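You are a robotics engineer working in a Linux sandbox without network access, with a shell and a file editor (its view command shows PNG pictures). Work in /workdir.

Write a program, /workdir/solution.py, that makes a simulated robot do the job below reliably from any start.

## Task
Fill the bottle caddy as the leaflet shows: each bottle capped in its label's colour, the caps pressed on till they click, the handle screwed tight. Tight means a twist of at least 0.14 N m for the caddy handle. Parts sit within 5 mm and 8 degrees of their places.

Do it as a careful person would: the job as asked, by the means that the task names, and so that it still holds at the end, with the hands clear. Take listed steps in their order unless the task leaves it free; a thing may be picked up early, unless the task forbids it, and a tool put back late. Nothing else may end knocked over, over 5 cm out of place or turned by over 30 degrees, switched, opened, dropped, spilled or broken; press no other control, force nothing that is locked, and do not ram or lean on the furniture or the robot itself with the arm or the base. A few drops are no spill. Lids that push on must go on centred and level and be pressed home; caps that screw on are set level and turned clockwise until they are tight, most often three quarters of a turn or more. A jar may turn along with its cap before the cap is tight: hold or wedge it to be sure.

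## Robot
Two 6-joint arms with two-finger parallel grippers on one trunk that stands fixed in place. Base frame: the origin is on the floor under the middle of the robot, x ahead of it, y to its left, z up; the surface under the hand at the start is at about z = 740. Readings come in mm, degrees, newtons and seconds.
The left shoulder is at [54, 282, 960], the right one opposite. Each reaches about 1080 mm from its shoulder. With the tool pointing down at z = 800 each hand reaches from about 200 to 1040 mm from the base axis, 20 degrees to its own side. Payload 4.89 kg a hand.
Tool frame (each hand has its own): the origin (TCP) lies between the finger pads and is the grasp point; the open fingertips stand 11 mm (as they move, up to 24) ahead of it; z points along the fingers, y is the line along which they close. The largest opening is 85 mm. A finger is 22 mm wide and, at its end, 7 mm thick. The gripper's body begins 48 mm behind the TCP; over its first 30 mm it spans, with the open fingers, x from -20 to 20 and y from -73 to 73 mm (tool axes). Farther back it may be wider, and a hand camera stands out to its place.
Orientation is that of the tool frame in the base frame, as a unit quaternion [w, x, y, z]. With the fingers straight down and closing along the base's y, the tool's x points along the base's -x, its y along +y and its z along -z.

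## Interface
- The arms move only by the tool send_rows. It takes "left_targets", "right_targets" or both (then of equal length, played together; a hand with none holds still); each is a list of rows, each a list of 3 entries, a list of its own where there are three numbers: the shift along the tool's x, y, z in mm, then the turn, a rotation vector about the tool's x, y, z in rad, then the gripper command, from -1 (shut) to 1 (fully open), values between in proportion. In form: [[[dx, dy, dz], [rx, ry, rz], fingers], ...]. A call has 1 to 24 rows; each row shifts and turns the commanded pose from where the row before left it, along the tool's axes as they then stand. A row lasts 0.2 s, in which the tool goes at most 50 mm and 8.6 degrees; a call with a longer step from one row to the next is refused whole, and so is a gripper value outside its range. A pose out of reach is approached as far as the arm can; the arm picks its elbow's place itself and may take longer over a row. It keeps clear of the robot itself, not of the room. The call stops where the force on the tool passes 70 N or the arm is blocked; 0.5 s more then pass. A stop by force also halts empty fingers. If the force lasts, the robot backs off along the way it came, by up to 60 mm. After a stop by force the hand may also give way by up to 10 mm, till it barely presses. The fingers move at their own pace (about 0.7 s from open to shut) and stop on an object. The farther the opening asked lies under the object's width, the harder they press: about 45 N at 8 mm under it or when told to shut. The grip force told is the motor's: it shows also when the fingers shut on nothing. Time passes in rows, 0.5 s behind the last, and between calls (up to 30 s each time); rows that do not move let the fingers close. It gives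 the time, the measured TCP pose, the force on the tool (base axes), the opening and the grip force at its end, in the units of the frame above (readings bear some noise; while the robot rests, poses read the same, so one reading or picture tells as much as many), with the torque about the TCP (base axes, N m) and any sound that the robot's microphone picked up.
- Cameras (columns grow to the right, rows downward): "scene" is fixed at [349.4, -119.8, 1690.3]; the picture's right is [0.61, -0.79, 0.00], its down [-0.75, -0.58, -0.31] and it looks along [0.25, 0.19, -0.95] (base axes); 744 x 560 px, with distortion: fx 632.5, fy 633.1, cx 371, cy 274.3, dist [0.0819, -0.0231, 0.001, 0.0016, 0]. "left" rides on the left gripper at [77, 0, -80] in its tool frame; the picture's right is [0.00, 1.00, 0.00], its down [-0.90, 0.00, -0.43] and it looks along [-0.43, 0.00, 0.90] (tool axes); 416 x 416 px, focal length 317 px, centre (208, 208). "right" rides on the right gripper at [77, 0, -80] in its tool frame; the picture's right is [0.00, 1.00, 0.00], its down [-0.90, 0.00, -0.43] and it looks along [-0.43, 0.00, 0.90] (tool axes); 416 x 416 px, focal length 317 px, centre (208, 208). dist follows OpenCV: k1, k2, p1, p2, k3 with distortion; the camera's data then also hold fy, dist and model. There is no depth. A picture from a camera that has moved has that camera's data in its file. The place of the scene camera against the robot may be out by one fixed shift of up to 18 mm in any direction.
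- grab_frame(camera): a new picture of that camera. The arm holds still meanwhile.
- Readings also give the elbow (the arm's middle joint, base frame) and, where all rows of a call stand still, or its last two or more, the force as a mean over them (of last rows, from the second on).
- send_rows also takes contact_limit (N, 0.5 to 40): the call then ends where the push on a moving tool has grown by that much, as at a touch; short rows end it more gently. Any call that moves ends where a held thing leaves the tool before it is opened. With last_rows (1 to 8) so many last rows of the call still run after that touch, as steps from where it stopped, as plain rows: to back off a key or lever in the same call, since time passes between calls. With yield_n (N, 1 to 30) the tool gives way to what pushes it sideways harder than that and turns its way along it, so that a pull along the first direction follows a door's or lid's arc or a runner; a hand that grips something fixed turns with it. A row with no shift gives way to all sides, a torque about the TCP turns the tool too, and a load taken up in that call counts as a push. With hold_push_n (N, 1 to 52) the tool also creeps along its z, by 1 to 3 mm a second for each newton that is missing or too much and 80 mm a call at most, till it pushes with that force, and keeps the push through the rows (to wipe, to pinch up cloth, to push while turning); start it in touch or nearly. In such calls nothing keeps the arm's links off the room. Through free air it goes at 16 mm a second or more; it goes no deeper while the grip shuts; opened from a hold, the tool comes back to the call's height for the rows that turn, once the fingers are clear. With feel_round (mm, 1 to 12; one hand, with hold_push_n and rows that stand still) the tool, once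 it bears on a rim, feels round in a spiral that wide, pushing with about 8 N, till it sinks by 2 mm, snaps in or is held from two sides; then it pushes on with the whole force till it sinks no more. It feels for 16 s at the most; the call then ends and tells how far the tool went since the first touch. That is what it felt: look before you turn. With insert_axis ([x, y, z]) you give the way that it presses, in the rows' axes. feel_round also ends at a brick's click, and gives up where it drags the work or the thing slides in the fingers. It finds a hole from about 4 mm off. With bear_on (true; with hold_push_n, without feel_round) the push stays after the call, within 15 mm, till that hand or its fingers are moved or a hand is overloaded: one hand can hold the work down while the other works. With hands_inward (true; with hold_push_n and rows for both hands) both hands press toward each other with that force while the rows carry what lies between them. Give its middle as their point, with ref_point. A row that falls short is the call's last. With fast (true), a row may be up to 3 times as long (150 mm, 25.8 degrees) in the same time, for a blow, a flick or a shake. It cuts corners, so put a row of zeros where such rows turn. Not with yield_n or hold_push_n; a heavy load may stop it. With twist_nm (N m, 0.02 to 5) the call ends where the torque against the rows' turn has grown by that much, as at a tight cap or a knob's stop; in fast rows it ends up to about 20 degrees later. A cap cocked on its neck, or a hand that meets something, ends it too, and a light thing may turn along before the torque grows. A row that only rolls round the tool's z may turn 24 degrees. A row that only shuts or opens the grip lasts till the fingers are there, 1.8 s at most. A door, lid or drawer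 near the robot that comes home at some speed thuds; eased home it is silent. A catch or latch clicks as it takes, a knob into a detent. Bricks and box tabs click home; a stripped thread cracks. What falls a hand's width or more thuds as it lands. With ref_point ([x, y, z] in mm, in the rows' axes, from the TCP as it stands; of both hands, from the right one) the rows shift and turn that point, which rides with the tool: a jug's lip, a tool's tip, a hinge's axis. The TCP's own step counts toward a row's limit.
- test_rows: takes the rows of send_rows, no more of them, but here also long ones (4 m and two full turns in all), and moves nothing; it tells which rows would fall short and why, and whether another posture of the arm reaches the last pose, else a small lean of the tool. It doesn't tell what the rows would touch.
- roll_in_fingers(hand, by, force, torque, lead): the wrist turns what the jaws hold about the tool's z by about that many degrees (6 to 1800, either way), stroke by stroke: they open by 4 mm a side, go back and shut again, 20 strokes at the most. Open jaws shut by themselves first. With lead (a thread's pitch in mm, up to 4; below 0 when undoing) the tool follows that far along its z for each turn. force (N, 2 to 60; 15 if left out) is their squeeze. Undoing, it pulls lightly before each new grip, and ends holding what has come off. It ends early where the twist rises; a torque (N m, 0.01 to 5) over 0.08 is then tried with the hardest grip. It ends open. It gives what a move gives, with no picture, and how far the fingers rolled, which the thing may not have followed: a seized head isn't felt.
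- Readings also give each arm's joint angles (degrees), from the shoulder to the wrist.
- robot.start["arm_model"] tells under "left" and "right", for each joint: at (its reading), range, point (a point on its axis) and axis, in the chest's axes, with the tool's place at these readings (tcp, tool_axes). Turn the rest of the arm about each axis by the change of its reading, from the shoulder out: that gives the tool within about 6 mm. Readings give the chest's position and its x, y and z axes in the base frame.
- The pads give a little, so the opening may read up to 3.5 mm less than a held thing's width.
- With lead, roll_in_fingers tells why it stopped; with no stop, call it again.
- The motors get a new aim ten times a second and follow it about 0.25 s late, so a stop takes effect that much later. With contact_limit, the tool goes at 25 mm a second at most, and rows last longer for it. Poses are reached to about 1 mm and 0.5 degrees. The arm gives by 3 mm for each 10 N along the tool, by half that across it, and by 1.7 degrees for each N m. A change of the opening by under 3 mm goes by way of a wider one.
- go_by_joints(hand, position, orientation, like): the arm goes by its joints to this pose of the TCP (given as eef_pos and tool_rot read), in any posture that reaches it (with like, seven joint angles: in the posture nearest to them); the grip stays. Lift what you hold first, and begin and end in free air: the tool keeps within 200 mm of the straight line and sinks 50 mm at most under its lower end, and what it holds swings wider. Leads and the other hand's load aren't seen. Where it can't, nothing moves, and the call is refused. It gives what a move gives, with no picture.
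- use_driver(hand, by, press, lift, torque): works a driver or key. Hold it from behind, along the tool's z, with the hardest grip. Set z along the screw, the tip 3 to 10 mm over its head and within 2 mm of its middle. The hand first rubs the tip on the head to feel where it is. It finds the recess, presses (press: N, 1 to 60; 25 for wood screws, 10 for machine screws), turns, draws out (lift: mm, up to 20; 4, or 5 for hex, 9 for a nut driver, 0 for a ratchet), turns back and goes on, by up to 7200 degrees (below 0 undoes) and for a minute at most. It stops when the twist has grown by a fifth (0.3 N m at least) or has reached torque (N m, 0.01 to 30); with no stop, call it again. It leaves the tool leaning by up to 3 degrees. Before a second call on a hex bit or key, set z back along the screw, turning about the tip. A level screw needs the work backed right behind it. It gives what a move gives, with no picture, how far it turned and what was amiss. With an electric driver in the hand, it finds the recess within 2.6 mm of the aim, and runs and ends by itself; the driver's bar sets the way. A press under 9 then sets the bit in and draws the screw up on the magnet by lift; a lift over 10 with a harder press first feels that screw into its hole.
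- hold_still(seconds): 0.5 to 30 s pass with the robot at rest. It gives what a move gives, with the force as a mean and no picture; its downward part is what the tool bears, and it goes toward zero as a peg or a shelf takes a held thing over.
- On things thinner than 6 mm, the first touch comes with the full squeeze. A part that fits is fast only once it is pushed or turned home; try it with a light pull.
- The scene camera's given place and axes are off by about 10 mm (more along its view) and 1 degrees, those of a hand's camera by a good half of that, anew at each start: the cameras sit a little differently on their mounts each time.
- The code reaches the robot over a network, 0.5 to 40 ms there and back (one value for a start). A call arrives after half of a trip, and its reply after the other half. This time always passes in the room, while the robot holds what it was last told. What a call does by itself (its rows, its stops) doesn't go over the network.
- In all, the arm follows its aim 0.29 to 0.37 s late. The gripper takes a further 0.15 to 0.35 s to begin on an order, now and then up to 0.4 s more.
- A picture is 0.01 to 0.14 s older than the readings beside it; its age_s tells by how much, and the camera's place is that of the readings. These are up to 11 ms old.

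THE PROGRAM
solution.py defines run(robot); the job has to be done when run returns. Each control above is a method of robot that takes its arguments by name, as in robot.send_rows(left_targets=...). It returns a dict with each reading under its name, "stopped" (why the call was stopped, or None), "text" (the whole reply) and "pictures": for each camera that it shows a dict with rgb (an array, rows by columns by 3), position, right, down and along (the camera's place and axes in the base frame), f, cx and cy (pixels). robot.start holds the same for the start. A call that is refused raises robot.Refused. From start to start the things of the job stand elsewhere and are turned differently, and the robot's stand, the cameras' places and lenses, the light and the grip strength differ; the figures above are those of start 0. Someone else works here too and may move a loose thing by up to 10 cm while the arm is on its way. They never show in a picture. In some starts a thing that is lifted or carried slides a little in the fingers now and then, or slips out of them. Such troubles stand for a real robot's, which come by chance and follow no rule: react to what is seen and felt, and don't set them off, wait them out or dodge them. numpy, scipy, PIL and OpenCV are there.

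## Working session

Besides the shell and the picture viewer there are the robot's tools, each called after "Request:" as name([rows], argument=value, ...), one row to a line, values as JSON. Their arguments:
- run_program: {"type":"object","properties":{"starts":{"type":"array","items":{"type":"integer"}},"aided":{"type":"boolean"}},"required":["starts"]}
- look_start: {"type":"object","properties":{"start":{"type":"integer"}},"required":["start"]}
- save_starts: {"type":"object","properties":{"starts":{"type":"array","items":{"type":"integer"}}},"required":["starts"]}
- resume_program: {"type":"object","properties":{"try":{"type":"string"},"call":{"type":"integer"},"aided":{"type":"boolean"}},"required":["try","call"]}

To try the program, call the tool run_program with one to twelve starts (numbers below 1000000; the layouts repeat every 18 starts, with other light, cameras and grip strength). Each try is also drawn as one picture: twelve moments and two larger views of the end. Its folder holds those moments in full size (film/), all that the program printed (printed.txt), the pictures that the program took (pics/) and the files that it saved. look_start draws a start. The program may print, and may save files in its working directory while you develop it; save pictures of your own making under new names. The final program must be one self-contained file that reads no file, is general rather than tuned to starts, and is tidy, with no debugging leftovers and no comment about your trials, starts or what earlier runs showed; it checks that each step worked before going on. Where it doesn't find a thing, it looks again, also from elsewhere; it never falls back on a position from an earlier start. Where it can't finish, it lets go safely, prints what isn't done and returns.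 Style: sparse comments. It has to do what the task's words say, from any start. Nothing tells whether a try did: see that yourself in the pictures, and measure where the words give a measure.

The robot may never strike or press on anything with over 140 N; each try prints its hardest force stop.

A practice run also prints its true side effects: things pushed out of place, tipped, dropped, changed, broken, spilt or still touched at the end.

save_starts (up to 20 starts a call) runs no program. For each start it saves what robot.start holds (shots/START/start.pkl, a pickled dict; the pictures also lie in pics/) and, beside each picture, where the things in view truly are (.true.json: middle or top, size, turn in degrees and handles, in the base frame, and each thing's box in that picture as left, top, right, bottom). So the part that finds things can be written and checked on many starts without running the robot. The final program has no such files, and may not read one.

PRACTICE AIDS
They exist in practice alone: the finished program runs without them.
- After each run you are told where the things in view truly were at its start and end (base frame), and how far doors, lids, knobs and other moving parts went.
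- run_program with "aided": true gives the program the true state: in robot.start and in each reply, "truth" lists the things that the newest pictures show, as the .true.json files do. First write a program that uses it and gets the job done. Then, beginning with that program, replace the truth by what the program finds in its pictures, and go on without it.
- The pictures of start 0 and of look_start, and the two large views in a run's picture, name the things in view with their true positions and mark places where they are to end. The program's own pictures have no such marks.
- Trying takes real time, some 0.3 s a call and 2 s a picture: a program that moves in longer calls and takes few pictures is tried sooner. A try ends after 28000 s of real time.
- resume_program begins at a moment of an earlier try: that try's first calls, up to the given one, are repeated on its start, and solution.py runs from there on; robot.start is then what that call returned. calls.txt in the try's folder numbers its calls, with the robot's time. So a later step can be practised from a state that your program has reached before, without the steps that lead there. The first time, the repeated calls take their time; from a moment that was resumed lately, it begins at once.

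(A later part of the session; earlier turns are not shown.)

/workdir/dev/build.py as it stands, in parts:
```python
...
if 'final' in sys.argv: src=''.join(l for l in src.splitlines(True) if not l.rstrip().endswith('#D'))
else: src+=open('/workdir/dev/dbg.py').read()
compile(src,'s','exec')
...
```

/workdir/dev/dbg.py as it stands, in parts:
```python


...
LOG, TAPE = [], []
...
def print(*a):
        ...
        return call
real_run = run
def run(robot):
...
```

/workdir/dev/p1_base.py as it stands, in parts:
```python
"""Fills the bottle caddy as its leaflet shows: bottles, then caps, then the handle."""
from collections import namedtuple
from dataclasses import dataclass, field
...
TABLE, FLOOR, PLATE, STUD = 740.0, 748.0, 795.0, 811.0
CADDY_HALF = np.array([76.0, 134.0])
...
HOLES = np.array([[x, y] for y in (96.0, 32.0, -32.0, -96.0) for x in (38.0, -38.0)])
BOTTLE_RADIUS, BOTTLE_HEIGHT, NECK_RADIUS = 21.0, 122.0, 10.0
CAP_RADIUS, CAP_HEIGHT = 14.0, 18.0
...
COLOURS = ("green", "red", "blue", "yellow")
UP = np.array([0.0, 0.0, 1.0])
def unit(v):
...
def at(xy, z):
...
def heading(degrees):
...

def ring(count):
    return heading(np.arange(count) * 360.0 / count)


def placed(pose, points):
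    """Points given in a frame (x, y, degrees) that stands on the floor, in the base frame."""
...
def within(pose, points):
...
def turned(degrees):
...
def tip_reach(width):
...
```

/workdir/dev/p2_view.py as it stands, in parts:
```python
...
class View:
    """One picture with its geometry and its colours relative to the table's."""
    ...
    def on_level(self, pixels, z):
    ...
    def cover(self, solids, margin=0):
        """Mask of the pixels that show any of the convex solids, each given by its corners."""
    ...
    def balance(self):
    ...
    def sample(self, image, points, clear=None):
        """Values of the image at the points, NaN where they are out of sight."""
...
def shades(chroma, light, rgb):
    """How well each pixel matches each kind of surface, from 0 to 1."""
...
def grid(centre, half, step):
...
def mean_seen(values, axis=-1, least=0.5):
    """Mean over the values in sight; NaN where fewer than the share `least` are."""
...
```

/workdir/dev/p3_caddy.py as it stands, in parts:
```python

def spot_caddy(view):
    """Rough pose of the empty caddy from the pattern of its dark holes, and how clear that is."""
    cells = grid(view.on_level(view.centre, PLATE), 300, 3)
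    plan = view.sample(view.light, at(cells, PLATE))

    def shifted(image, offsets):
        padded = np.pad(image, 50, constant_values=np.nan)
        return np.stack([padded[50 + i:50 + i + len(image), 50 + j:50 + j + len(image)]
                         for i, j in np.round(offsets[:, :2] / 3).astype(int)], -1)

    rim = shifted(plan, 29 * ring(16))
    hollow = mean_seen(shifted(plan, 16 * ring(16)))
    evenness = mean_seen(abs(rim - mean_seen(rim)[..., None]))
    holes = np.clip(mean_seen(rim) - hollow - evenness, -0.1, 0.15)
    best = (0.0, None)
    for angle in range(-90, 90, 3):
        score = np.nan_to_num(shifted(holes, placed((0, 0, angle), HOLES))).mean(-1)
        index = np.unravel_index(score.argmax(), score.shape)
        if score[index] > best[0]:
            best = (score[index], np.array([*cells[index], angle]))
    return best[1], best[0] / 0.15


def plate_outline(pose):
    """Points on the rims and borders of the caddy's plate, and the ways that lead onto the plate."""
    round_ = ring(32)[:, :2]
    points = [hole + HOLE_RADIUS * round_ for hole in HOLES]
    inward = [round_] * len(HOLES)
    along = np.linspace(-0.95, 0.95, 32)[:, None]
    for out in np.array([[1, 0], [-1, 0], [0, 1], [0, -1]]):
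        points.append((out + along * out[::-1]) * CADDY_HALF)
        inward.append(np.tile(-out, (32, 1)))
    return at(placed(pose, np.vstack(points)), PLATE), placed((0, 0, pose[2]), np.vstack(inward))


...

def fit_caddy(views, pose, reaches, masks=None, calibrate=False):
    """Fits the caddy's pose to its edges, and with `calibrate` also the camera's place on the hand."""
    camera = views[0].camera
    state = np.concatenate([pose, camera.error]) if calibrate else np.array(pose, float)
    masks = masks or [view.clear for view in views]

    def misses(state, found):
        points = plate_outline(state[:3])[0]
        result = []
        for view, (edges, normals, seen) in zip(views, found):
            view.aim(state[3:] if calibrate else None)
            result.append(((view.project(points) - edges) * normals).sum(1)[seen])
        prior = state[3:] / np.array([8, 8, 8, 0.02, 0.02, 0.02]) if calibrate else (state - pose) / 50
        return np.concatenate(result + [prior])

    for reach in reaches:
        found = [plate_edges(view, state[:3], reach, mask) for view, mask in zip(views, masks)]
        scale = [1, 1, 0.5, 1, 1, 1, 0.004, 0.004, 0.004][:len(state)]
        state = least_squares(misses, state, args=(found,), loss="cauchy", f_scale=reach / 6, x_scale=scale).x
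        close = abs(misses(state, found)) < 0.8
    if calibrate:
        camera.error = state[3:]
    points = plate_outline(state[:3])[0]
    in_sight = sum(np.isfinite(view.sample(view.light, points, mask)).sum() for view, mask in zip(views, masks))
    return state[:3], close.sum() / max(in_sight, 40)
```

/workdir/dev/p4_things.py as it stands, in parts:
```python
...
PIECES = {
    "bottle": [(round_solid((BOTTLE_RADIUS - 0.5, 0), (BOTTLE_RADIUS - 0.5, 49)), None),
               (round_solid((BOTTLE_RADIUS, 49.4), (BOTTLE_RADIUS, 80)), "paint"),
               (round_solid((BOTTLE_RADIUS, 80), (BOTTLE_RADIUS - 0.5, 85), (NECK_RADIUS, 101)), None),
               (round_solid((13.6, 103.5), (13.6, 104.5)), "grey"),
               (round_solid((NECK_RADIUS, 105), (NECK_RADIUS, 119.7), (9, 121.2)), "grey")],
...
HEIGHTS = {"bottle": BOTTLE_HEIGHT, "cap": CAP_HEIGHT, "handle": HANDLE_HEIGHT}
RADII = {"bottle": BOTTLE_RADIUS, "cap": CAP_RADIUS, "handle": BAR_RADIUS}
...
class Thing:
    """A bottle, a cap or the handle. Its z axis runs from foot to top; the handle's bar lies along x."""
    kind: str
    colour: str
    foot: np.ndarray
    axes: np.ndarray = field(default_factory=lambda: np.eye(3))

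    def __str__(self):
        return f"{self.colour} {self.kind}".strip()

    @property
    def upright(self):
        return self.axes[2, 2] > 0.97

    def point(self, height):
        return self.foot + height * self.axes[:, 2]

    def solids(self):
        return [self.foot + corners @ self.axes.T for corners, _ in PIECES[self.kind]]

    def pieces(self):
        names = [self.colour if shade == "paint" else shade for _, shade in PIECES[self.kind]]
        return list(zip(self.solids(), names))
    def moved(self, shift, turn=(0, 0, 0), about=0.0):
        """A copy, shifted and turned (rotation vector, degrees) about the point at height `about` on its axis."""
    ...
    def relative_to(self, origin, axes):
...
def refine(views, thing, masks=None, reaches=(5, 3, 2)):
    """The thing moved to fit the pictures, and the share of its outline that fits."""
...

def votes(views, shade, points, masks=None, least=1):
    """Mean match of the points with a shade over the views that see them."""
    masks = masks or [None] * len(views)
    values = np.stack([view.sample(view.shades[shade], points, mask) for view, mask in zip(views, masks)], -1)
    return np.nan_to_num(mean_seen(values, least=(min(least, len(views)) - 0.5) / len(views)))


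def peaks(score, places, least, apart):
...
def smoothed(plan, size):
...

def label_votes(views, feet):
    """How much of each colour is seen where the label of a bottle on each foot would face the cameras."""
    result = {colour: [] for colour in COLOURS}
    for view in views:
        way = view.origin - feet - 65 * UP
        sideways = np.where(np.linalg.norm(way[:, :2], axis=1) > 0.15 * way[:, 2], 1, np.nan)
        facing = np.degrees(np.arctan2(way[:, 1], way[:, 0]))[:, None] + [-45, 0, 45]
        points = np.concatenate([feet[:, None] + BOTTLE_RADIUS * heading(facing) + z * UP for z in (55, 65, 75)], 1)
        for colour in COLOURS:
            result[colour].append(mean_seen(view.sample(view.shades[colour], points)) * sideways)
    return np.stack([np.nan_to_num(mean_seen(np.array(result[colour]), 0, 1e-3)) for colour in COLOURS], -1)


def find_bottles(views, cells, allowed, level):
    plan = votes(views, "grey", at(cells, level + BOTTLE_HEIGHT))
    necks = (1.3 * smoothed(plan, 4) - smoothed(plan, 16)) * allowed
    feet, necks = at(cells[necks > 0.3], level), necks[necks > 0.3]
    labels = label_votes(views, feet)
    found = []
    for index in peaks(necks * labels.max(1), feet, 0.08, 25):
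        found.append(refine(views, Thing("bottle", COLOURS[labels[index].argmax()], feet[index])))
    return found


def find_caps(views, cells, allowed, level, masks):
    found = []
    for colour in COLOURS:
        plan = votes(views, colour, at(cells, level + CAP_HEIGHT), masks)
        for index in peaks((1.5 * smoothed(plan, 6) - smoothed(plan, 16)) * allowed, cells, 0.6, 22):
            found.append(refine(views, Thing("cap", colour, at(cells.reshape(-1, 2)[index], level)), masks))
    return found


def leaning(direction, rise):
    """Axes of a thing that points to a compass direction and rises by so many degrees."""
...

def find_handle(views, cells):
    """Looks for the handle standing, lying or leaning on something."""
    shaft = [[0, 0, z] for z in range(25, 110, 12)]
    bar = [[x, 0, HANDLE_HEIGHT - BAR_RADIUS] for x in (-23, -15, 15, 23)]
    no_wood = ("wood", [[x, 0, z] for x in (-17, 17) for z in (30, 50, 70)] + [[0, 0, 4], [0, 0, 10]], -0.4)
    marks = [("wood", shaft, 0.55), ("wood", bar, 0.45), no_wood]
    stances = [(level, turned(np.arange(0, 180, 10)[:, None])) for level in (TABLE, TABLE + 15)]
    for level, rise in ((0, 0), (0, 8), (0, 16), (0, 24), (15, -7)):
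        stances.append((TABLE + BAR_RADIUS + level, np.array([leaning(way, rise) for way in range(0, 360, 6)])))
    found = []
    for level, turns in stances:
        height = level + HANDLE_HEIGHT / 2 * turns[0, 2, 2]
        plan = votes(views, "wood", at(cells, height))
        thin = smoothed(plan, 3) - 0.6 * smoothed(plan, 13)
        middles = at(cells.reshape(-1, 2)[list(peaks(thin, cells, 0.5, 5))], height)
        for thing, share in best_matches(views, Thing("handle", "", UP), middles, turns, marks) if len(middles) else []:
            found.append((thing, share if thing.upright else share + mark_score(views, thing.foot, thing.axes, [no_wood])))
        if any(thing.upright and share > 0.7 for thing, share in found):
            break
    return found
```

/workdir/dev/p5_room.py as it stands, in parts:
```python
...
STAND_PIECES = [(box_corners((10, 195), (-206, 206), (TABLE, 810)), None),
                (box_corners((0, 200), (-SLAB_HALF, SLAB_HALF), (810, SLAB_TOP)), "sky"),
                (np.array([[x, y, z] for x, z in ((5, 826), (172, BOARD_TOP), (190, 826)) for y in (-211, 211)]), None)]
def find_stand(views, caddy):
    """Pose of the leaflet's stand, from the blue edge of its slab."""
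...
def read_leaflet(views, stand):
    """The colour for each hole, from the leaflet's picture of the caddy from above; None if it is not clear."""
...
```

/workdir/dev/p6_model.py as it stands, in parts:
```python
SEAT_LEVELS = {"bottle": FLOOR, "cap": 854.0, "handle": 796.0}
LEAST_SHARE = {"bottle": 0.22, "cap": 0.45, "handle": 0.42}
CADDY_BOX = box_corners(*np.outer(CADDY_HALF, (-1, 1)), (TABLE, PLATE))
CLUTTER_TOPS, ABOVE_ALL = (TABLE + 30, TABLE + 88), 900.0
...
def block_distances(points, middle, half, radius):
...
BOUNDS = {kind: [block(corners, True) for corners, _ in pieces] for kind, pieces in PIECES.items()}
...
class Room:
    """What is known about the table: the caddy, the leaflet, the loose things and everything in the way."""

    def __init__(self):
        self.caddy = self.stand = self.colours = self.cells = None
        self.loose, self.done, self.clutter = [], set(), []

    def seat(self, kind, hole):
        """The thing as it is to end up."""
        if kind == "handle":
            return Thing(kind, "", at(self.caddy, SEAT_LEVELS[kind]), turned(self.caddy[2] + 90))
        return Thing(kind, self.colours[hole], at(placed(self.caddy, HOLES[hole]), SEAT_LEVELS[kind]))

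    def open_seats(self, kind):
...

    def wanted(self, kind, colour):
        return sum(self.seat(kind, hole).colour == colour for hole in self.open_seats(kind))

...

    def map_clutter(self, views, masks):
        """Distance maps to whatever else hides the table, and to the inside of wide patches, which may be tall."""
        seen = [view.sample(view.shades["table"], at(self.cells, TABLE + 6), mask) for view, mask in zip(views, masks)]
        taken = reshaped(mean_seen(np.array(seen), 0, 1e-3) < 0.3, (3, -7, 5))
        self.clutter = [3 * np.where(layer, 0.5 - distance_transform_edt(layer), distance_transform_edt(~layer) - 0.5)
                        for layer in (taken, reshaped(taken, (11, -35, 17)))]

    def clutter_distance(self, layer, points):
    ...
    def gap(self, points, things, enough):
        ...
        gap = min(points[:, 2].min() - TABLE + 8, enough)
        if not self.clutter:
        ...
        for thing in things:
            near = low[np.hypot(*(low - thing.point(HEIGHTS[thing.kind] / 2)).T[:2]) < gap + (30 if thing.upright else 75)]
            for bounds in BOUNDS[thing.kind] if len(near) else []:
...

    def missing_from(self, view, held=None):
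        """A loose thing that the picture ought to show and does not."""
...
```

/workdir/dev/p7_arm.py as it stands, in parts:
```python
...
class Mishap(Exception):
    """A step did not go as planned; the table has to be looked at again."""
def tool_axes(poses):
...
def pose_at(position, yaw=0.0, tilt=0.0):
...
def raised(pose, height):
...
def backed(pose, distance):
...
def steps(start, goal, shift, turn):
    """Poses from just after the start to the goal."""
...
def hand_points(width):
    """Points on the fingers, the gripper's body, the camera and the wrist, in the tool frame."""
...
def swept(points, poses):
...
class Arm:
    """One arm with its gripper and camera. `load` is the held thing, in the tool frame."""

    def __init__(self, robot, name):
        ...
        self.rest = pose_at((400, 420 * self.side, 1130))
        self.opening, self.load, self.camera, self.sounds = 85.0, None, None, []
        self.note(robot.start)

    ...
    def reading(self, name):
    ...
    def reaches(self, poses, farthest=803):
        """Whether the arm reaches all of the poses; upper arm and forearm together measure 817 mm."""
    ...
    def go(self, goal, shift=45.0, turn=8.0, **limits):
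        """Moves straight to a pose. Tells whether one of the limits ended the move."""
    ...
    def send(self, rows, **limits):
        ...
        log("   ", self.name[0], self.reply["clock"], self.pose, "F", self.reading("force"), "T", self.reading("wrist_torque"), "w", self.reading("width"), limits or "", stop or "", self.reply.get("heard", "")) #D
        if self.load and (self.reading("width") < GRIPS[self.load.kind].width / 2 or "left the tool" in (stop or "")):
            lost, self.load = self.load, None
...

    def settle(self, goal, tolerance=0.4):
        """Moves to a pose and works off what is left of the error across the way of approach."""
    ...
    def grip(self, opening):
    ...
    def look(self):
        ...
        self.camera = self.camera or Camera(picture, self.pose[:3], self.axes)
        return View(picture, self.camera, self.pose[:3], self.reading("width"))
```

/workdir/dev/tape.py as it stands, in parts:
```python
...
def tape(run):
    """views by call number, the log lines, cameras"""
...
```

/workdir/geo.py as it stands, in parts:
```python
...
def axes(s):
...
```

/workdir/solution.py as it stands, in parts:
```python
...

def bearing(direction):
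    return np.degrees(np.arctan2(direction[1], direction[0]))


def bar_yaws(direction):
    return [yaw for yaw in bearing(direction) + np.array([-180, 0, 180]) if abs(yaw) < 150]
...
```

```bash
cd /workdir/dev; python3 - <<'E'
import re
def sub(f,a,b,n=1):
    s=open(f).read(); assert s.count(a)>=1,(f,a[:60]); open(f,'w').write(s.replace(a,b) if n==0 else s.replace(a,b,n))
def cut(f,a,b):
    s=open(f).read(); i=s.index(a); j=s.index(b,i) if b else len(s); open(f,'w').write(s[:i]+s[j:]); return s[i:j]

# helpers move to the view part
h=cut('p4_things.py','def votes(','def label_votes(')
open('p2_view.py','a').write('\n\n'+h.rstrip('\n')+'\n')

cut('p3_caddy.py','def spot_caddy(','def plate_outline(')
sub('p3_caddy.py','def plate_outline(','''def spot_caddy(views, centre, filled=()):
    """Rough pose of the caddy from the pattern of its dark holes and of the bottles in them, and how clear that is."""
    cells = grid(centre, 300, 3)
    plan = mean_seen(np.array([view.sample(view.light, at(cells, PLATE)) for view in views]), 0, 1e-3)

    def shifted(image, offsets):
        padded = np.pad(image, 50, constant_values=np.nan)
        return np.stack([padded[50 + i:50 + i + len(image), 50 + j:50 + j + len(image)]
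                         for i, j in np.round(offsets[:, :2] / 3).astype(int)], -1)

    rim = shifted(plan, 29 * ring(16))
    hollow = mean_seen(shifted(plan, 16 * ring(16)))
    evenness = mean_seen(abs(rim - mean_seen(rim)[..., None]))
    holes = np.clip(mean_seen(rim) - hollow - evenness, -0.1, 0.15) / 0.15
    tops = [votes(views, shade, at(cells, FLOOR + BOTTLE_HEIGHT)) for shade in ("grey", *COLOURS) if filled]
    tops = np.max([smoothed(top, 4) - smoothed(top, 20) for top in tops] + [np.zeros(plan.shape)], 0)
    best = (0.0, None)
    for angle in range(-90, 90, 3):
        offsets = placed((0, 0, angle), HOLES)
        match = np.where(np.isin(range(len(HOLES)), filled), shifted(tops, offsets), shifted(holes, offsets))
        score = np.nan_to_num(match).mean(-1)
        index = np.unravel_index(score.argmax(), score.shape)
        if score[index] > best[0]:
            best = (score[index], np.array([*cells[index], angle]))
    return best[1], best[0]


def plate_outline(''')
sub('p3_caddy.py','''    points = plate_outline(state[:3])[0]
    in_sight = sum(np.isfinite(view.sample(view.light, points, mask)).sum() for view, mask in zip(views, masks))
    return state[:3], close.sum() / max(in_sight, 40)
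''','''    return state[:3], close.sum() / max(sum(edges_in_sight(*pair, state[:3]) for pair in zip(views, masks)), 40)
''')
sub('p3_caddy.py','def fit_caddy(','''def edges_in_sight(view, clear, pose):
    return np.isfinite(view.sample(view.light, plate_outline(pose)[0], clear)).sum()


def fit_caddy(''')

sub('p4_things.py','''    def point(self, height):''','''    @property
    def flipped(self):
        return self.axes[2, 2] < -0.97

    def point(self, height):''')
sub('p4_things.py','def label_votes(','''def top_match(views, thing, masks=None):
    """How well the top of an upright thing shows its shade; NaN if no view sees it."""
    points, shade = thing.point(HEIGHTS[thing.kind] - 1) + 4 * ring(8), thing.pieces()[-1][1]
    values = [view.sample(view.shades[shade], points, mask) for view, mask in zip(views, masks or [None] * len(views))]
    return mean_seen(mean_seen(np.array(values), least=1), least=1e-3)


def label_votes(''')

# room
cut('p6_model.py','    def __init__(self):','    def seat(')
sub('p6_model.py','    def seat(','''    def __init__(self):
        self.caddy = self.centre = self.stand = self.colours = self.cells = None
        self.loose, self.done, self.clutter, self.failed_grasps = [], set(), [], []

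    def seat(''')
cut('p6_model.py','    def wanted(','    def map_clutter(')
sub('p6_model.py','    def map_clutter(','''    def seated(self):
        return [self.seat(*key) for key in sorted(self.done, key=str)]

    def things(self, but=None):
        return [thing for thing in self.loose if thing is not but] + self.seated()

    def lacking(self, held):
        """How many things of each name are still needed and not found."""
        needed = Counter(str(self.seat(kind, hole)) for kind in PIECES for hole in self.open_seats(kind))
        return needed - Counter(map(str, self.loose + held))

    def masks(self, views, things, furniture=()):
        solids = [solid for thing in things for solid in thing.solids()] + list(furniture)
        return [view.clear & ~view.cover(solids, 3) for view in views]

    def follow_caddy(self, views):
        """Finds the caddy anew, wherever it has been moved. Tells whether that worked."""
        filled = [hole for kind, hole in self.done if kind == "bottle"]
        fits = []
        for self.caddy in [pose for pose in (spot_caddy(views, self.centre, filled)[0], self.caddy) if pose is not None]:
            fits.append(fit_caddy(views, self.caddy, (8, 5, 3, 2), self.masks(views, self.seated())))
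        pose, share = max(fits, key=lambda fit: fit[1])
        log("caddy", fits) #D
        if share > CADDY_SHARE:
            self.caddy = pose
        return share > CADDY_SHARE

    def check_seats(self, views):
        """Strikes off what is not seen in its place, and takes note of bottles that have dropped into a hole."""
        def seen(kind, hole):
            log("  seat", kind, hole, (kind, hole) in self.done, round(float(top_match(views, self.seat(kind, hole))), 2)) #D
            return top_match(views, self.seat(kind, hole)) > 0.3

        self.done = {(kind, hole) for kind, hole in self.done
                     if seen(kind, hole) or (kind == "bottle" and seen("cap", hole))}
        for hole in self.open_seats("bottle"):
            if seen("bottle", hole):
                bottle = self.seat("bottle", hole)
                bottle.colour = COLOURS[label_votes(views, bottle.foot[None]).argmax()]
                if bottle.colour == self.colours[hole]:
                    self.done.add(("bottle", hole))
                else:
                    self.loose.append(bottle)

    def take_stock(self, views, held):
        """Finds the loose things and the clutter around them."""
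        self.loose = []
        self.check_seats(views)
        caddy = [placed(self.caddy, CADDY_BOX)]
        on_table = smoothed(votes(views, "table", at(self.cells, TABLE)), 24) > 0.25
        on_table &= (abs(within(self.caddy, at(self.cells, 0))[..., :2]) > CADDY_HALF + 8).any(-1)
        for kind, find in FINDERS:
            colours = {name.rpartition(" ")[0] for name in self.lacking(held) if name.endswith(kind)}
            if colours:
                masks = self.masks(views, self.things(), caddy)
                self.admit(find(views, self.cells, on_table, sorted(colours), masks), held)
        stand = [placed(self.stand, corners) for corners, _ in STAND_PIECES]
        self.map_clutter(views, self.masks(views, self.things(), caddy + stand))

    def admit(self, candidates, held):
        for thing, share in sorted(candidates, key=lambda candidate: -candidate[1]):
            apart = all(np.linalg.norm(thing.middle - other.middle) > 18 for other in self.things())
            log("  cand", thing, thing.foot, thing.axes[:, 2], round(share, 2)) if share > 0.15 else None #D
            if share > LEAST_SHARE[thing.kind] and apart and self.lacking(held)[str(thing)]:
                self.loose.append(thing)

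    def map_clutter(''')
cut('p6_model.py','    def missing_from(',None)
open('p6_model.py','a').write('''    def in_sight(self, view, thing):
        """Whether nothing stands between the camera and the thing's top."""
        top = max(thing.foot, thing.point(HEIGHTS[thing.kind] - 1), key=lambda end: end[2])
        return self.gap(np.linspace(top, view.origin, 40), self.things(thing), 9) > 5

    def missing_from(self, view):
        """The name of something that the picture ought to show and does not."""
        clear = self.masks([view], self.things())
        if edges_in_sight(view, clear[0], self.caddy) >= 60:
            if fit_caddy([view], self.caddy, (8, 5, 3, 2), clear)[1] < CADDY_SHARE:
                return "caddy"
        for thing in self.loose:
            near = thing.upright and np.linalg.norm(thing.point(HEIGHTS[thing.kind]) - view.origin) < 350
            if near and top_match([view], thing) < 0.1 and self.in_sight(view, thing):
                return str(thing)
        return None
''')
sub('p6_model.py','CADDY_BOX =','CADDY_SHARE = 0.28\nFINDERS = [("bottle", find_bottles), ("cap", find_caps), ("handle", find_handle)]\nCADDY_BOX =')
sub('p6_model.py','thing.point(HEIGHTS[thing.kind] / 2)).T[:2]) < gap + (30 if thing.upright else 75)]','thing.middle).T[:2]) < gap + (30 if thing.upright else 75)]')
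sub('p4_things.py','''    def point(self, height):''','''    @property
    def middle(self):
        return self.point(HEIGHTS[self.kind] / 2)

    def point(self, height):''')
sub('p1_base.py','from collections import namedtuple','from collections import Counter, namedtuple')

sub('p4_things.py','def find_bottles(views, cells, allowed, level):','def find_bottles(views, cells, allowed, colours, masks):')
sub('p4_things.py','at(cells, level + BOTTLE_HEIGHT)','at(cells, TABLE + BOTTLE_HEIGHT)')
sub('p4_things.py','at(cells[necks > 0.3], level)','at(cells[necks > 0.3], TABLE)')
sub('p4_things.py','''def find_caps(views, cells, allowed, level, masks):
    found = []
    for colour in COLOURS:
        plan = votes(views, colour, at(cells, level + CAP_HEIGHT), masks)''','''def find_caps(views, cells, allowed, colours, masks):
    found = []
    for colour in colours:
        plan = votes(views, colour, at(cells, TABLE + CAP_HEIGHT), masks)''')
sub('p4_things.py','at(cells.reshape(-1, 2)[index], level)), masks))','at(cells.reshape(-1, 2)[index], TABLE)), masks))')
sub('p4_things.py','def find_handle(views, cells):','def find_handle(views, cells, *_):')

# arm
sub('p7_arm.py','self.opening, self.load, self.camera, self.sounds = 85.0, None, None, []','self.opening, self.load, self.span, self.camera, self.sounds = 85.0, None, 0.0, None, []')
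sub('p7_arm.py','`load` is the held thing, in the tool frame.','`load` is the held thing in the tool frame, `span` its width there.')
sub('p7_arm.py','GRIPS[self.load.kind].width / 2','self.span / 2')
sub('p7_arm.py','''        return View(picture, self.camera, self.pose[:3], self.reading("width"))''','''        view = View(picture, self.camera, self.pose[:3], self.reading("width"))
        if self.load:
            view.clear &= ~view.cover(self.held().solids(), 3)
        return view''')
E
cat > p8_plan.py <<'E'


# For an upright thing: its width between the pads and the height of the fingertips over its foot.
GRIPS = {"bottle": (20, 108), "cap": (28, 6), "handle": (17, 110)}
# For a lying thing: its width, and the places along it that suit standing it up and only moving it.
LYING_GRIPS = {"bottle": (42, (70, 55), (70, 50, 30)), "cap": (28, (16,), (9,)),
               "handle": (15.5, (70, 55), (70, 55, 40, 26, 14))}
Grasp = namedtuple("Grasp", "cost yaw tilt width height")
Plan = namedtuple("Plan", "score arm thing grasp")
SPARE, AMPLE, TIGHT = 14.0, 12.0, 3.0
YAWS, TILTS = range(-120, 121, 15), (0, -8, 8, -15, 15, -22, 22)


def grasp_pose(thing, grasp):
    """The pose that puts the pads on the thing, with their lowest corner no lower than is safe."""
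    over_corner = 7 * np.cos(np.radians(grasp.tilt)) + 11 * abs(np.sin(np.radians(grasp.tilt)))
    pad = thing.point(grasp.height + over_corner * thing.upright)
    pad[2] = max(pad[2], TABLE + 2.5 + over_corner)
    return backed(pose_at(pad, grasp.yaw, grasp.tilt), tip_reach(grasp.width) - 7)


def lifted(pose, thing, distance):
    return backed(pose, distance) if thing.upright else raised(pose, distance)


def bar_yaws(direction):
    return [yaw for yaw in bearing(direction) + np.array([-180, 0, 180]) if abs(yaw) < 150]


def grasp_options(thing):
    """Grasps, the handiest first. A fallen thing is taken at a slant, so that it can be turned by a quarter."""
    if thing.upright:
        yaws = bar_yaws(thing.axes[:, 0]) if thing.kind == "handle" else YAWS
        return sorted(Grasp(0.2 * abs(tilt) + 0.01 * abs(yaw), yaw, tilt, *GRIPS[thing.kind])
                      for yaw in yaws for tilt in TILTS)
    width, righting, moving = LYING_GRIPS[thing.kind]
    if thing.flipped:
        return sorted(Grasp(0.01 * abs(yaw), yaw, tilt, width, *moving) for yaw in YAWS for tilt in (-45, 45))
    axis = thing.axes[:, 2]
    rise = np.degrees(np.arcsin(axis[2]))
    slants = [(0, 45)] if thing.kind == "cap" else [(0, 40), (1, 32)]
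    return sorted(Grasp(cost + 0.45 * rank, yaw, np.sign(heading(yaw) @ axis) * (slant - rise), width, height)
                  for cost, slant in slants + [(6, 12), (6, 0), (6, -12), (7, -24)]
                  for rank, height in enumerate(righting if slant > 30 else moving) for yaw in bar_yaws(axis))


def drop_pose(load, place, yaw):
    """The pose in which the held thing stands at the place, or lies there if this hold cannot stand it up."""
    tilt, anchor = np.degrees(np.arctan2(load.axes[0, 2], -load.axes[2, 2])), load.foot
    if abs(tilt) > 68:
        tilt, anchor, place = tilt - 90 * np.sign(tilt), load.middle, place + RADII[load.kind] * UP
    pose = pose_at(place, yaw, tilt)
    pose[:3] -= tool_axes(pose) @ anchor
    return pose


def centred(load):
    """The thing as it lies once the fingers have shut on it."""
    axis = unit(load.axes[:, 2] * [1, 0, 1])
    across = np.array([0.0, 1.0, 0.0])
    along_x = abs(load.axes[1, 1]) > abs(load.axes[1, 0])
    first = np.cross(across, axis) if along_x else across
    return Thing(load.kind, load.colour, load.foot * [1, 0, 1], np.stack([first, np.cross(axis, first), axis], 1))


def load_points(load):
    return np.vstack(load.solids())[::4]


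def over(pose, points, level):
    """The pose, raised if need be till none of the points is under the level."""
    return raised(pose, max(level - swept(points, pose)[:, 2].min(), 0))


def plan_drop(room, arm, load, width, goal, things):
    """Score and yaw of the best way to set the load down at the goal."""
    fingers, best = hand_points(width + SPARE), (-np.inf, None)
    for yaw in sorted(YAWS, key=abs):
        pose = drop_pose(load, goal, yaw)
        way = [pose, raised(pose, 25), raised(pose, 60), backed(pose, 25), backed(pose, 60)]
        if best[0] < AMPLE - 0.01 * abs(yaw) and arm.reaches(way + [raised(pose, ABOVE_ALL - goal[2])]):
            best = max(best, (room.gap(swept(fingers, way), things, AMPLE) - 0.01 * abs(yaw), yaw))
    return best


def plan_move(room, arm, thing, goal, things, level_only=False, least=TIGHT):
    """The best grasp with which the arm can take the thing to the goal; None if there is too little room."""
    failed = [yaw for foot, yaw in room.failed_grasps if np.linalg.norm(foot - thing.foot) < 10]
    best, drops = None, {}
    for grasp in grasp_options(thing):
        if best and best.score >= AMPLE - grasp.cost:
            break
        pose, hold = grasp_pose(thing, grasp), (grasp.tilt, grasp.height)
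        load = thing.relative_to(pose[:3], tool_axes(pose))
        way = [backed(pose, distance) for distance in (0, 15, 30, 50, 75, 100, 130)]
        lift = [lifted(pose, thing, distance) for distance in (30, 50, 72)]
        if (level_only and grasp.tilt) or not arm.reaches(way + [over(lift[-1], load_points(load), ABOVE_ALL)]):
            continue
        if hold not in drops:
            drops[hold] = plan_drop(room, arm, load, grasp.width, goal, things)[0]
        if drops[hold] > TIGHT:
            gap = min(drops[hold] + 2, room.gap(swept(hand_points(grasp.width + SPARE), way), things, AMPLE))
            if thing.upright:
                gap = min(gap, room.gap(swept(load_points(load), lift), things, AMPLE) + 6)
            score = gap - grasp.cost - 6 * sum(abs(yaw - grasp.yaw) < 40 for yaw in failed)
            if gap > least and (not best or score > best.score):
                best = Plan(score, arm, thing, grasp)
    return best


def best_plan(room, arms, things, goal, **demands):
    plans = [plan_move(room, arm, thing, goal, room.things(thing), **demands) for thing in things for arm in arms]
    return max(filter(None, plans), default=None,
               key=lambda plan: plan.score + 0.003 * plan.arm.side * (plan.thing.foot[1] + goal[1] / 2))


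def free_spots(room, thing):
    """Places on the open table before the caddy, the roomiest first."""
    spots = at(grid(room.centre - [200, 0, 0], (70, 220), 10), TABLE).reshape(-1, 3)
    others = np.array([other.point(z) for other in room.things(thing) for z in (0, HEIGHTS[other.kind])] + [UP])
    space = np.minimum.reduce([np.linalg.norm((spots[:, None] - others)[..., :2], axis=-1).min(1),
                               room.clutter_distance(0, spots) + 15,
                               block_distances(within(room.caddy, spots), *BOUNDS["caddy"][0]) + 15])
    detour = np.linalg.norm(spots - thing.foot, axis=1) + abs(spots[:, 1])
    score = np.minimum(space, 110 if thing.upright else 220) - 0.04 * detour
    return [spots[index] for index in peaks(np.where(space > 45, score + 50, 0), spots, 0, 60)][:4]


def plan_route(room, arm, goal):
    """The lowest clear way for the hand and its load, as a list of poses."""
    points = np.vstack([hand_points(arm.span), load_points(arm.load)]) if arm.load else hand_points(arm.opening)
    front = np.array([room.centre[0] if room.clutter else np.inf, *[np.inf] * 5])
    things, best = room.things(), (-np.inf, None)
    for level in np.arange(PLATE + 15 if arm.load else ABOVE_ALL, ABOVE_ALL + 31, 30):
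        first, last = over(arm.pose, points, level), over(goal, points, level)
        out, back = np.minimum(first, front), np.minimum(last, front)
        for corners in ([first, last], [first, out, last], [first, back, last], [first, out, back, last]):
            way = np.vstack([first] + [steps(*leg, 14, 10) for leg in zip(corners, corners[1:])])
            gap = room.gap(swept(points, way), things, 15) - 100 * (not arm.reaches(way, 812))
            if gap >= 14.5:
                return corners + [goal]
            best = max(best, (gap, corners), key=lambda option: option[0])
    log("  tight route", best[0]) if best[0] != -85 else None #D
    return best[1] + [goal]
E
python3 - <<'E'
s=open('/workdir/dev/p1_base.py').read()
s=s.replace('def ring(count):','''def bearing(direction):
    return np.degrees(np.arctan2(direction[1], direction[0]))


def ring(count):''')
open('/workdir/dev/p1_base.py','w').write(s)
E
cat > p9_job.py <<'E'


# Where the cameras look from, for the left hand: x and y from the caddy, z, yaw and tilt.
CLOSE_LOOKS = [(-70, -30, 960, 0, -22), (0, 0, 950, -60, 0), (20, 40, 990, 0, 15), (0, 0, 950, 60, 0)]
SURVEYS = [[(-90, 10, 1130, 0, 0), (20, 30, 1010, 0, 12), (50, 120, 1100, 20, 0), (90, 270, 1100, 0, 0),
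            (-80, 260, 1080, 0, 0), (-240, 230, 1080, 0, 0), (-240, 50, 1080, 0, 0)],
           [(0, -20, 1000, 70, 0), (40, 80, 1000, -70, 10), (60, 300, 1050, -30, -15), (-20, 200, 1020, 80, 0),
            (-160, 330, 1050, -60, 0), (-300, 260, 1080, 40, 15), (-160, 120, 1020, -70, 0), (-280, 80, 1080, 0, 20)]]
# The same from the robot's middle, for finding the caddy.
FIRST_LOOKS = [(560, 10, 1130, 0, 0), (620, 120, 1150, 0, -8), (480, 60, 1150, 30, 0), (620, -80, 1150, -30, -8)]
CLICK, TIGHT_TWIST, STILL_THERE = "snap", 0.2, 0.22


class Stuck(Exception):
    """The job cannot be taken any further."""


class Job:
    def __init__(self, robot):
        self.room = Room()
        self.arms = [Arm(robot, "right"), Arm(robot, "left")]
        self.setbacks = Counter()

    def travel(self, arm, goal):
        for other in self.arms:
            if other is not arm and goal is not arm.rest:
                self.park(other)
        for pose in plan_route(self.room, arm, goal):
            if abs(pose - arm.pose).max() > 3:
                arm.go(pose, shift=30 if arm.load else 45)

    def park(self, arm):
        if abs(arm.pose - arm.rest).max() > 10:
            self.travel(arm, arm.rest)

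    def look_from(self, arm, place, centre):
        x, y, z, yaw, tilt = place
        pose = pose_at((centre[0] + x, centre[1] + arm.side * y, z), arm.side * yaw, tilt)
        self.travel(arm, over(pose, load_points(arm.load), ABOVE_ALL + 30) if arm.load else pose)
        return arm.look()

    def calibrate(self, arm):
        """Finds the caddy, and from several views of it how the camera sits on the hand."""
        for place in FIRST_LOOKS:
            views = [self.look_from(arm, place, (0, 0))]
            caddy, score = spot_caddy(views, views[0].on_level(views[0].centre, PLATE))
            if score < 0.7:
                continue
            caddy, _ = fit_caddy(views, caddy, (8, 5, 3))
            views += [self.look_from(arm, close, caddy) for close in CLOSE_LOOKS]
            caddy, _ = fit_caddy(views, caddy, (16, 12, 8, 5, 3), calibrate=True)
            arm.camera.tint = np.median([view.tint for view in views], 0)
            for view in views:
                view.balance()
            caddy, share = fit_caddy(views, caddy, (3, 2, 2), calibrate=True)
            log("calibrated", arm.name, caddy, round(share, 2), arm.camera.error) #D
            if share > 0.45:
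                self.room.caddy = self.room.centre = caddy
                return views
            arm.camera = None
        raise Stuck("the caddy was not found")

    def survey(self, views):
        """Looks over the whole table, and again from other places if something is not found."""
        room, found = self.room, False
        for places in SURVEYS:
            for arm in sorted(self.arms, key=lambda arm: -abs(arm.pose - arm.rest).max()):
                views = views + [self.look_from(arm, place, room.centre) for place in places]
            if room.colours is None:
                room.stand = find_stand(views, room.centre)
                room.colours = None if room.stand is None else read_leaflet(views, room.stand)
                room.cells = grid(room.centre - [60, 0, 0], (380, 500), 3)
                log("stand", room.stand, room.colours) #D
            found = room.colours is not None and room.follow_caddy(views)
            if found:
                held = [arm.load for arm in self.arms if arm.load]
                room.take_stock(views, held)
                log("survey", [view.k for view in views], "lacking", dict(room.lacking(held))) #D
                if not room.lacking(held):
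                    return
        if not found:
            raise Stuck("the caddy was not found" if room.colours else "the leaflet could not be read")

    def look(self, arm):
        """A picture on the way, checked against what is known of the table."""
        view = arm.look()
        gone = self.room.missing_from(view)
        if gone:
            raise Mishap(f"the {gone} is no longer where it was")
        return view

    def sight(self, arm, thing):
        """Corrects the thing's place from a close picture, unless something hides it there."""
        view = self.look(arm)
        found, share = refine([view], thing, reaches=(12, 7, 4, 2))
        log("  seen", found.foot - thing.foot, round(share, 2), round(bearing(found.axes[:, 0]) - bearing(thing.axes[:, 0]), 1), self.room.in_sight(view, thing)) #D
        if share > 0.6 or self.room.in_sight(view, thing):
            if share < STILL_THERE:
                raise Mishap(f"the {thing} is not where it was")
            thing.foot, thing.axes = found.foot, found.axes

    def take(self, plan):
        _, arm, thing, grasp = plan
        log("take", thing, thing.foot, arm.name, grasp_pose(thing, grasp), round(plan.score, 1)) #D
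        arm.grip(grasp.width + SPARE)
        self.travel(arm, backed(grasp_pose(thing, grasp), 75 if thing.upright and thing.kind != "cap" else 130))
        self.sight(arm, thing)
        touched = arm.go(backed(grasp_pose(thing, grasp), 24), shift=10, contact_limit=6)
        if not touched:
            self.sight(arm, thing)
            arm.settle(backed(grasp_pose(thing, grasp), 24), 1.0)
            touched = arm.go(grasp_pose(thing, grasp), shift=5, contact_limit=4)
        if not touched:
            self.sight(arm, thing)
            arm.grip(0)
        if touched or abs(arm.reading("width") - grasp.width + 1) > 3:
            self.room.failed_grasps.append((thing.foot, grasp.yaw))
            arm.grip(grasp.width + SPARE)
            raise Mishap(f"the fingers did not close squarely on the {thing}")
        arm.load, arm.span = centred(thing.relative_to(arm.pose[:3], arm.axes)), grasp.width
        self.room.loose.remove(thing)
        arm.go(lifted(arm.pose, thing, 72), shift=12)

    def carry(self, arm, goal, height):
        """Brings the load over the goal, the right way up. Gives the hand's yaw."""
        yaw = plan_drop(self.room, arm, arm.load, arm.span, goal, self.room.things())[1]
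        if yaw is None:
            raise Mishap(f"the {arm.load} cannot be brought to its place as it is held")
        self.travel(arm, drop_pose(arm.load, goal + height * UP, yaw))
        return yaw

    def lower(self, arm, goal, yaw, start, force, shift):
        """Lowers the load from a height over the goal till it touches; gives the height that is left."""
        arm.settle(drop_pose(arm.load, goal + start * UP, yaw))
        arm.go(drop_pose(arm.load, goal - 5 * UP, yaw), shift=shift, contact_limit=force)
        return arm.held().foot[2] - goal[2]

    def release(self, arm):
        arm.grip(arm.span + SPARE)
        arm.go(backed(arm.pose, 60), shift=15)

    def set_down(self, arm, spot):
        """Puts the load on the table."""
        yaw = self.carry(arm, spot, 75)
        if arm.go(drop_pose(arm.load, spot + 20 * UP, yaw), shift=10, contact_limit=4):
            raise Mishap(f"something is in the way of the {arm.load}")
        self.lower(arm, spot, yaw, 15, 2, 2)
        thing = arm.held()
        if thing.upright:
            thing.foot[2], thing.axes = TABLE, turned(bearing(thing.axes[:, 0]))
        else:
            thing.foot[2], thing.axes = TABLE + RADII[thing.kind], leaning(bearing(thing.axes[:, 2]), 0)
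        self.room.loose.append(thing)
        self.release(arm)

    def empty_hands(self):
        room = self.room
        for arm in self.arms:
            if arm.load:
                spots = free_spots(room, arm.held())
                if not spots:
                    raise Stuck(f"there is no free place for the {arm.load}")
                scores = [plan_drop(room, arm, arm.load, arm.span, spot, room.things())[0] for spot in spots]
                self.set_down(arm, spots[np.argmax(scores)])

    def plan_aside(self, thing, **demands):
        for spot in free_spots(self.room, thing):
            plan = best_plan(self.room, self.arms, [thing], spot, **demands)
            if plan:
                return plan, spot
        return None

    def plan_clearing(self, thing):
        """Plans to move a neighbour that keeps the hands from the thing."""
        room, spots = self.room, free_spots(self.room, thing)[:1]
        near = sorted((other for other in room.loose if other is not thing),
                      key=lambda other: np.linalg.norm((other.middle - thing.foot)[:2]))
        for count, neighbour in enumerate(near[:4], 1):
            rest = [other for other in room.things(thing) if other not in near[:count]]
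            if any(plan_move(room, arm, thing, spot, rest) for arm in self.arms for spot in spots):
                return self.plan_aside(neighbour)
        return None

    def set_aside(self, thing):
        """Moves the thing to a free place, or else a neighbour; at worst, feels for a grasp with no room to spare."""
        self.count_setback(f"the {thing} cannot be brought to its place", 8)
        choice = self.plan_aside(thing) or self.plan_clearing(thing) or self.plan_aside(thing, least=-4)
        if not choice:
            raise Stuck(f"the {thing} cannot be reached")
        plan, spot = choice
        self.take(plan)
        self.set_down(plan.arm, spot)

    def insert_bottle(self, arm, hole):
        goal = self.room.seat("bottle", hole).foot
        for _ in range(2):
            yaw = self.carry(arm, goal, PLATE - FLOOR + 18)
            self.look(arm)
            if self.lower(arm, goal, yaw, PLATE - FLOOR + 8, 6, 5) < 20:
                return
        raise Mishap(f"the {arm.load} does not go into its hole")

    def press_cap(self, arm, hole):
        expected = self.room.seat("bottle", hole)
        for _ in range(2):
            yaw = self.carry(arm, self.room.seat("cap", hole).foot, 68)
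            bottle, share = refine([self.look(arm)], expected, reaches=(8, 4, 2))
            log("  neck", bottle.foot - expected.foot, round(share, 2)) #D
            if share < STILL_THERE:
                raise Mishap(f"the {expected} is not in its hole")
            arm.sounds = []
            if self.lower(arm, at(bottle.foot, SEAT_LEVELS["cap"]), yaw, 20, 4, 2) < 8:
                arm.go(raised(arm.pose, -10), shift=2, contact_limit=15)
            if CLICK in str(arm.sounds):
                return
        raise Mishap(f"the {arm.load} does not click on")

    def screw_handle(self, arm, _):
        stud, start = at(self.room.caddy, STUD), self.room.caddy[2] + 96
        self.carry(arm, stud, 70)
        self.look(arm)
        if self.lower(arm, stud - 3 * UP, start, 9, 3, 2) > 1:
            arm.go(raised(arm.pose, -5), shift=2, contact_limit=3)
        handle, arm.load = arm.load, None
        self.half_turn(arm, stud, start, handle.foot * [1, 1, 0])
        if not self.resists_pull(arm):
            arm.load = handle
            raise Mishap("the handle does not catch on its thread")
        for _ in range(15):
            arm.grip(85)
            regrip = pose_at(at(stud, SEAT_LEVELS["handle"] + 133), arm.pose[3] + 180)
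            arm.go(regrip, turn=22)
            arm.settle(regrip, 0.7)
            arm.grip(0)
            if self.half_turn(arm, stud, start, np.zeros(3)):
                return
        raise Stuck("the handle does not get tight")

    def half_turn(self, arm, stud, start, offset):
        """Turns the handle, which sits at an offset in the hand, clockwise. Tells whether it got tight."""
        for turn in (60, 120, 180):
            pose = pose_at(at(stud, arm.pose[2]), start - turn)
            pose[:3] -= tool_axes(pose) @ offset
            if arm.go(pose, turn=7.6, hold_push_n=5, twist_nm=0.16) and self.tighten(arm):
                return True
        return False

    def tighten(self, arm):
        """Turns on in small steps till the twist stays well over what counts as tight."""
        firm = 0
        for _ in range(25):
            arm.send([[[0, 0, 0], [0, 0, np.radians(1.2)]]])
            twist = arm.reading("wrist_torque")[2]
            firm = firm + 1 if twist > TIGHT_TWIST else 0
            if firm >= 5 or twist > 0.35:
                return True
        return False

    def resists_pull(self, arm):
        for _ in range(12):
            arm.send([[[0, 0, -0.7], [0, 0, 0]]])
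            if arm.reading("force")[2] < -2.5:
                return True
        return False

    def hemmed_in(self):
        """A cap that could not be taken once the bottles stand in the caddy."""
        room = self.room
        later = [room.seat("bottle", hole) for hole in range(len(HOLES))]
        for cap in room.loose:
            if cap.kind == "cap" and cap.upright and (abs(within(room.caddy, cap.foot)[:2]) < CADDY_HALF + 80).all():
                goal = at(room.caddy - [200, 0, 0], TABLE)
                plans = [plan_move(room, arm, cap, goal, later) for arm in self.arms]
                if all(plan is None or plan.score < 8 for plan in plans):
                    return cap
        return None

    def fit(self, plan, hole):
        """Takes a thing to its seat, makes it fast and looks at it there."""
        arm, kind = plan.arm, plan.thing.kind
        self.take(plan)
        {"bottle": self.insert_bottle, "cap": self.press_cap, "handle": self.screw_handle}[kind](arm, hole)
        self.room.done.add((kind, hole))
        self.release(arm)
        view = self.look(arm)
        log("  placed", round(float(top_match([view], self.room.seat(kind, hole))), 2)) #D
        if not top_match([view], self.room.seat(kind, hole)) > 0.3:
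            raise Mishap(f"the {plan.thing} is not seen in its place")

    def step(self):
        """Does the next thing in the leaflet's order. Tells whether there was anything that could be done."""
        room = self.room
        kind = next((kind for kind in PIECES if room.open_seats(kind)), None)
        if kind is None:
            return False
        awkward = None if room.done else self.hemmed_in()
        for hole in [] if awkward else room.open_seats(kind):
            seat = room.seat(kind, hole)
            things = [thing for thing in room.loose if str(thing) == str(seat)]
            upright = [thing for thing in things if thing.upright]
            plan = best_plan(room, self.arms, upright, seat.foot, level_only=kind == "handle")
            if plan:
                self.fit(plan, hole)
                return True
            awkward = awkward or next(iter(things), None)
        if awkward:
            self.set_aside(awkward)
        return bool(awkward)

    def count_setback(self, what, limit):
        self.setbacks[what] += 1
        if self.setbacks[what] > limit:
            raise Stuck(what)

    def back_off(self):
        """Draws the hands straight out from between the things; one that holds nothing opens first."""
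        for arm in self.arms:
            if arm.pose[2] < ABOVE_ALL + 45:
                if not arm.load:
                    arm.grip(max(arm.opening, arm.span + SPARE))
                arm.go(backed(arm.pose, max(ABOVE_ALL + 25 - arm.pose[2], 60)), shift=20)

    def work(self):
        """Works in rounds, each begun with a look over the table, till such a look leaves nothing to do."""
        views = [view for arm in self.arms for view in self.calibrate(arm)]
        for _ in range(15):
            try:
                self.back_off()
                self.survey(views)
                self.empty_hands()
                if not self.step():
                    return
                while self.step():
                    pass
            except Mishap as mishap:
                self.count_setback(str(mishap), 3)
                print(f"Looking again: {mishap}.")
            views = []

    def withdraw(self):
        self.back_off()
        self.empty_hands()
        for arm in self.arms:
            self.park(arm)

    def report(self):
        room = self.room
        if room.colours is None:
            return "Not done: all of the bottles, the caps and the handle."
        left = [str(room.seat(kind, hole)) for kind in PIECES for hole in room.open_seats(kind)]
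        return f"Not done: {', '.join(left)}." if left else "The caddy is filled, capped and has its handle."


def run(robot):
    job = Job(robot)
    for stage in (job.work, job.withdraw):
        try:
            stage()
        except (Stuck, Mishap, robot.Refused) as reason:
            print(f"Stopped: {reason}.")
    print(job.report())
E
python3 - <<'E'
s=open('/workdir/dev/dbg.py').read()
s=s.replace('real_run = run','''plain_look = Arm.look
def tagged_look(arm):
    view = plain_look(arm); view.k = len(TAPE) - 1
    return view
Arm.look = tagged_look
real_run = run''')
open('/workdir/dev/dbg.py','w').write(s)
E
cat > t22.py <<'E'
from tape import *
import time
for run in sys.argv[1:]:
    view,L,T,cad=tape(run); S=pickle.load(open(f'o1/surv_{run}.pkl','rb'))
    for s in S:
        V=[view(k) for k in s['views']]
        r=Room(); r.centre=s['caddy']; r.caddy=s['caddy']+[30,-50,4]; r.done=set(s['done']); r.colours=s['colours']; r.stand=s['stand']; r.cells=s['cells']
        t=time.time(); sp=spot_caddy(V,r.centre,[h for k,h in r.done if k=='bottle']); LG=[]
        log=lambda *a:LG.append(a)
        ok=r.follow_caddy(V); 
        print(run[-2:],len(V),len(r.done),'spot',sp[0]-s['caddy'],round(sp[1],2),'fit',r.caddy-s['caddy'],[round(f[1],2) for f in LG[0][1]],round(time.time()-t,1))
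        r.take_stock(V,[])
        print('    done',r.done==s['done'],'lack',dict(r.lacking([])),'seats in',sorted(a[4] for a in LG if a[0]=='  seat' and a[3])[:7],'out',sorted(a[4] for a in LG if a[0]=='  seat' and not a[3])[-2:])
E
export OMP_NUM_THREADS=1; python3 t22.py 014_start{19,20,23,24} > o1/a & python3 t22.py 014_start{27,30,31,32} > o1/b; wait; cat o1/a o1/b
```

```text
Traceback (most recent call last):
  File "/workdir/dev/t22.py", line 11, in <module>
    print(run[-2:],len(V),len(r.done),'spot',sp[0]-s['caddy'],round(sp[1],2),'fit',r.caddy-s['caddy'],[round(f[1],2) for f in LG[0][1]],round(time.time()-t,1))
                                                                                                                              ~~^^^
IndexError: list index out of range
Traceback (most recent call last):
  File "/workdir/dev/t22.py", line 11, in <module>
    print(run[-2:],len(V),len(r.done),'spot',sp[0]-s['caddy'],round(sp[1],2),'fit',r.caddy-s['caddy'],[round(f[1],2) for f in LG[0][1]],round(time.time()-t,1))
                                                                                                                              ~~^^^
IndexError: list index out of range
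```

```bash
cd /workdir/dev; sed -i 's/^        log=lambda/        sys.modules["h"].log=lambda/' t22.py; export OMP_NUM_THREADS=1; python3 t22.py 014_start{19,20,23,24} > o1/a & python3 t22.py 014_start{27,30,31,32} > o1/b; wait; cat o1/a o1/b
```

```text
19 24 0 spot [-3.   -3.   -3.39] 1.0 fit [ 0.03 -0.04 -0.02] [np.float64(0.72), np.float64(0.1)] 2.6
    done True lack {} seats in [] out [0.01, 0.02]
20 24 0 spot [-3.   -3.   -3.75] 1.0 fit [0.04 0.05 0.02] [np.float64(0.72), np.float64(0.09)] 3.6
    done True lack {} seats in [] out [0.03, 0.05]
20 14 0 spot [-3.   -3.   -3.75] 1.0 fit [ 0.09  0.09 -0.02] [np.float64(0.67), np.float64(0.1)] 2.2
    done True lack {} seats in [] out [0.03, 0.07]
23 24 0 spot [ 0.   -3.   -4.85] 1.0 fit [ 0.04  0.06 -0.07] [np.float64(0.78), np.float64(0.12)] 2.8
    done True lack {} seats in [] out [0.03, 0.03]
23 14 8 spot [0.   3.   1.15] 0.81 fit [ 0.15 -0.06 -0.03] [np.float64(0.6), np.float64(0.13)] 2.5
    done True lack {} seats in [1.0, 1.0, 1.0, 1.0, 1.0, 1.0, 1.0] out []
24 24 0 spot [-3.   -3.   -3.88] 1.0 fit [ 0.01  0.07 -0.04] [np.float64(0.75), np.float64(0.11)] 2.7
    done True lack {} seats in [] out [0.07, 0.16]
27 24 0 spot [-6.   -3.   -1.93] 1.0 fit [ 0.11 -0.1  -0.05] [np.float64(0.74), np.float64(0.1)] 3.5
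    done True lack {} seats in [] out [0.02, 0.03]
27 14 8 spot [0.   0.   1.07] 0.79 fit [ 0.09 -0.27 -0.06] [np.float64(0.63), np.float64(0.1)] 2.4
    done True lack {} seats in [1.0, 1.0, 1.0, 1.0, 1.0, 1.0, 1.0] out []
30 24 0 spot [-6.    0.   -3.03] 1.0 fit [-0.13 -0.08  0.01] [np.float64(0.81), np.float64(0.13)] 2.6
    done True lack {} seats in [] out [0.02, 0.03]
30 14 0 spot [-42.    39.    -3.03] 1.0 fit [-37.67  39.43   0.03] [np.float64(0.8), np.float64(0.1)] 1.8
    done True lack {} seats in [] out [0.0, 0.03]
31 24 0 spot [-3.  -6.  -2.2] 1.0 fit [-0.01 -0.06  0.06] [np.float64(0.73), np.float64(0.1)] 2.7
    done True lack {} seats in [] out [0.03, 0.04]
31 14 4 spot [0.  0.  0.8] 0.91 fit [-0.19 -0.27  0.06] [np.float64(0.72), np.float64(0.09)] 2.6
    done True lack {} seats in [1.0, 1.0, 1.0, 1.0] out [0.0, 0.01]
31 14 13 spot [0.  3.  0.8] 0.77 fit [-0.22 -0.14  0.07] [np.float64(0.59), np.float64(0.11)] 2.7
    done True lack {} seats in [0.0, 0.0, 0.0, 0.0, 0.0, 1.0, 1.0] out []
32 24 0 spot [-3.   -3.   -3.82] 1.0 fit [ 0.07 -0.09 -0.01] [np.float64(0.66), np.float64(0.09)] 2.7
    done True lack {} seats in [] out [0.04, 0.06]
```

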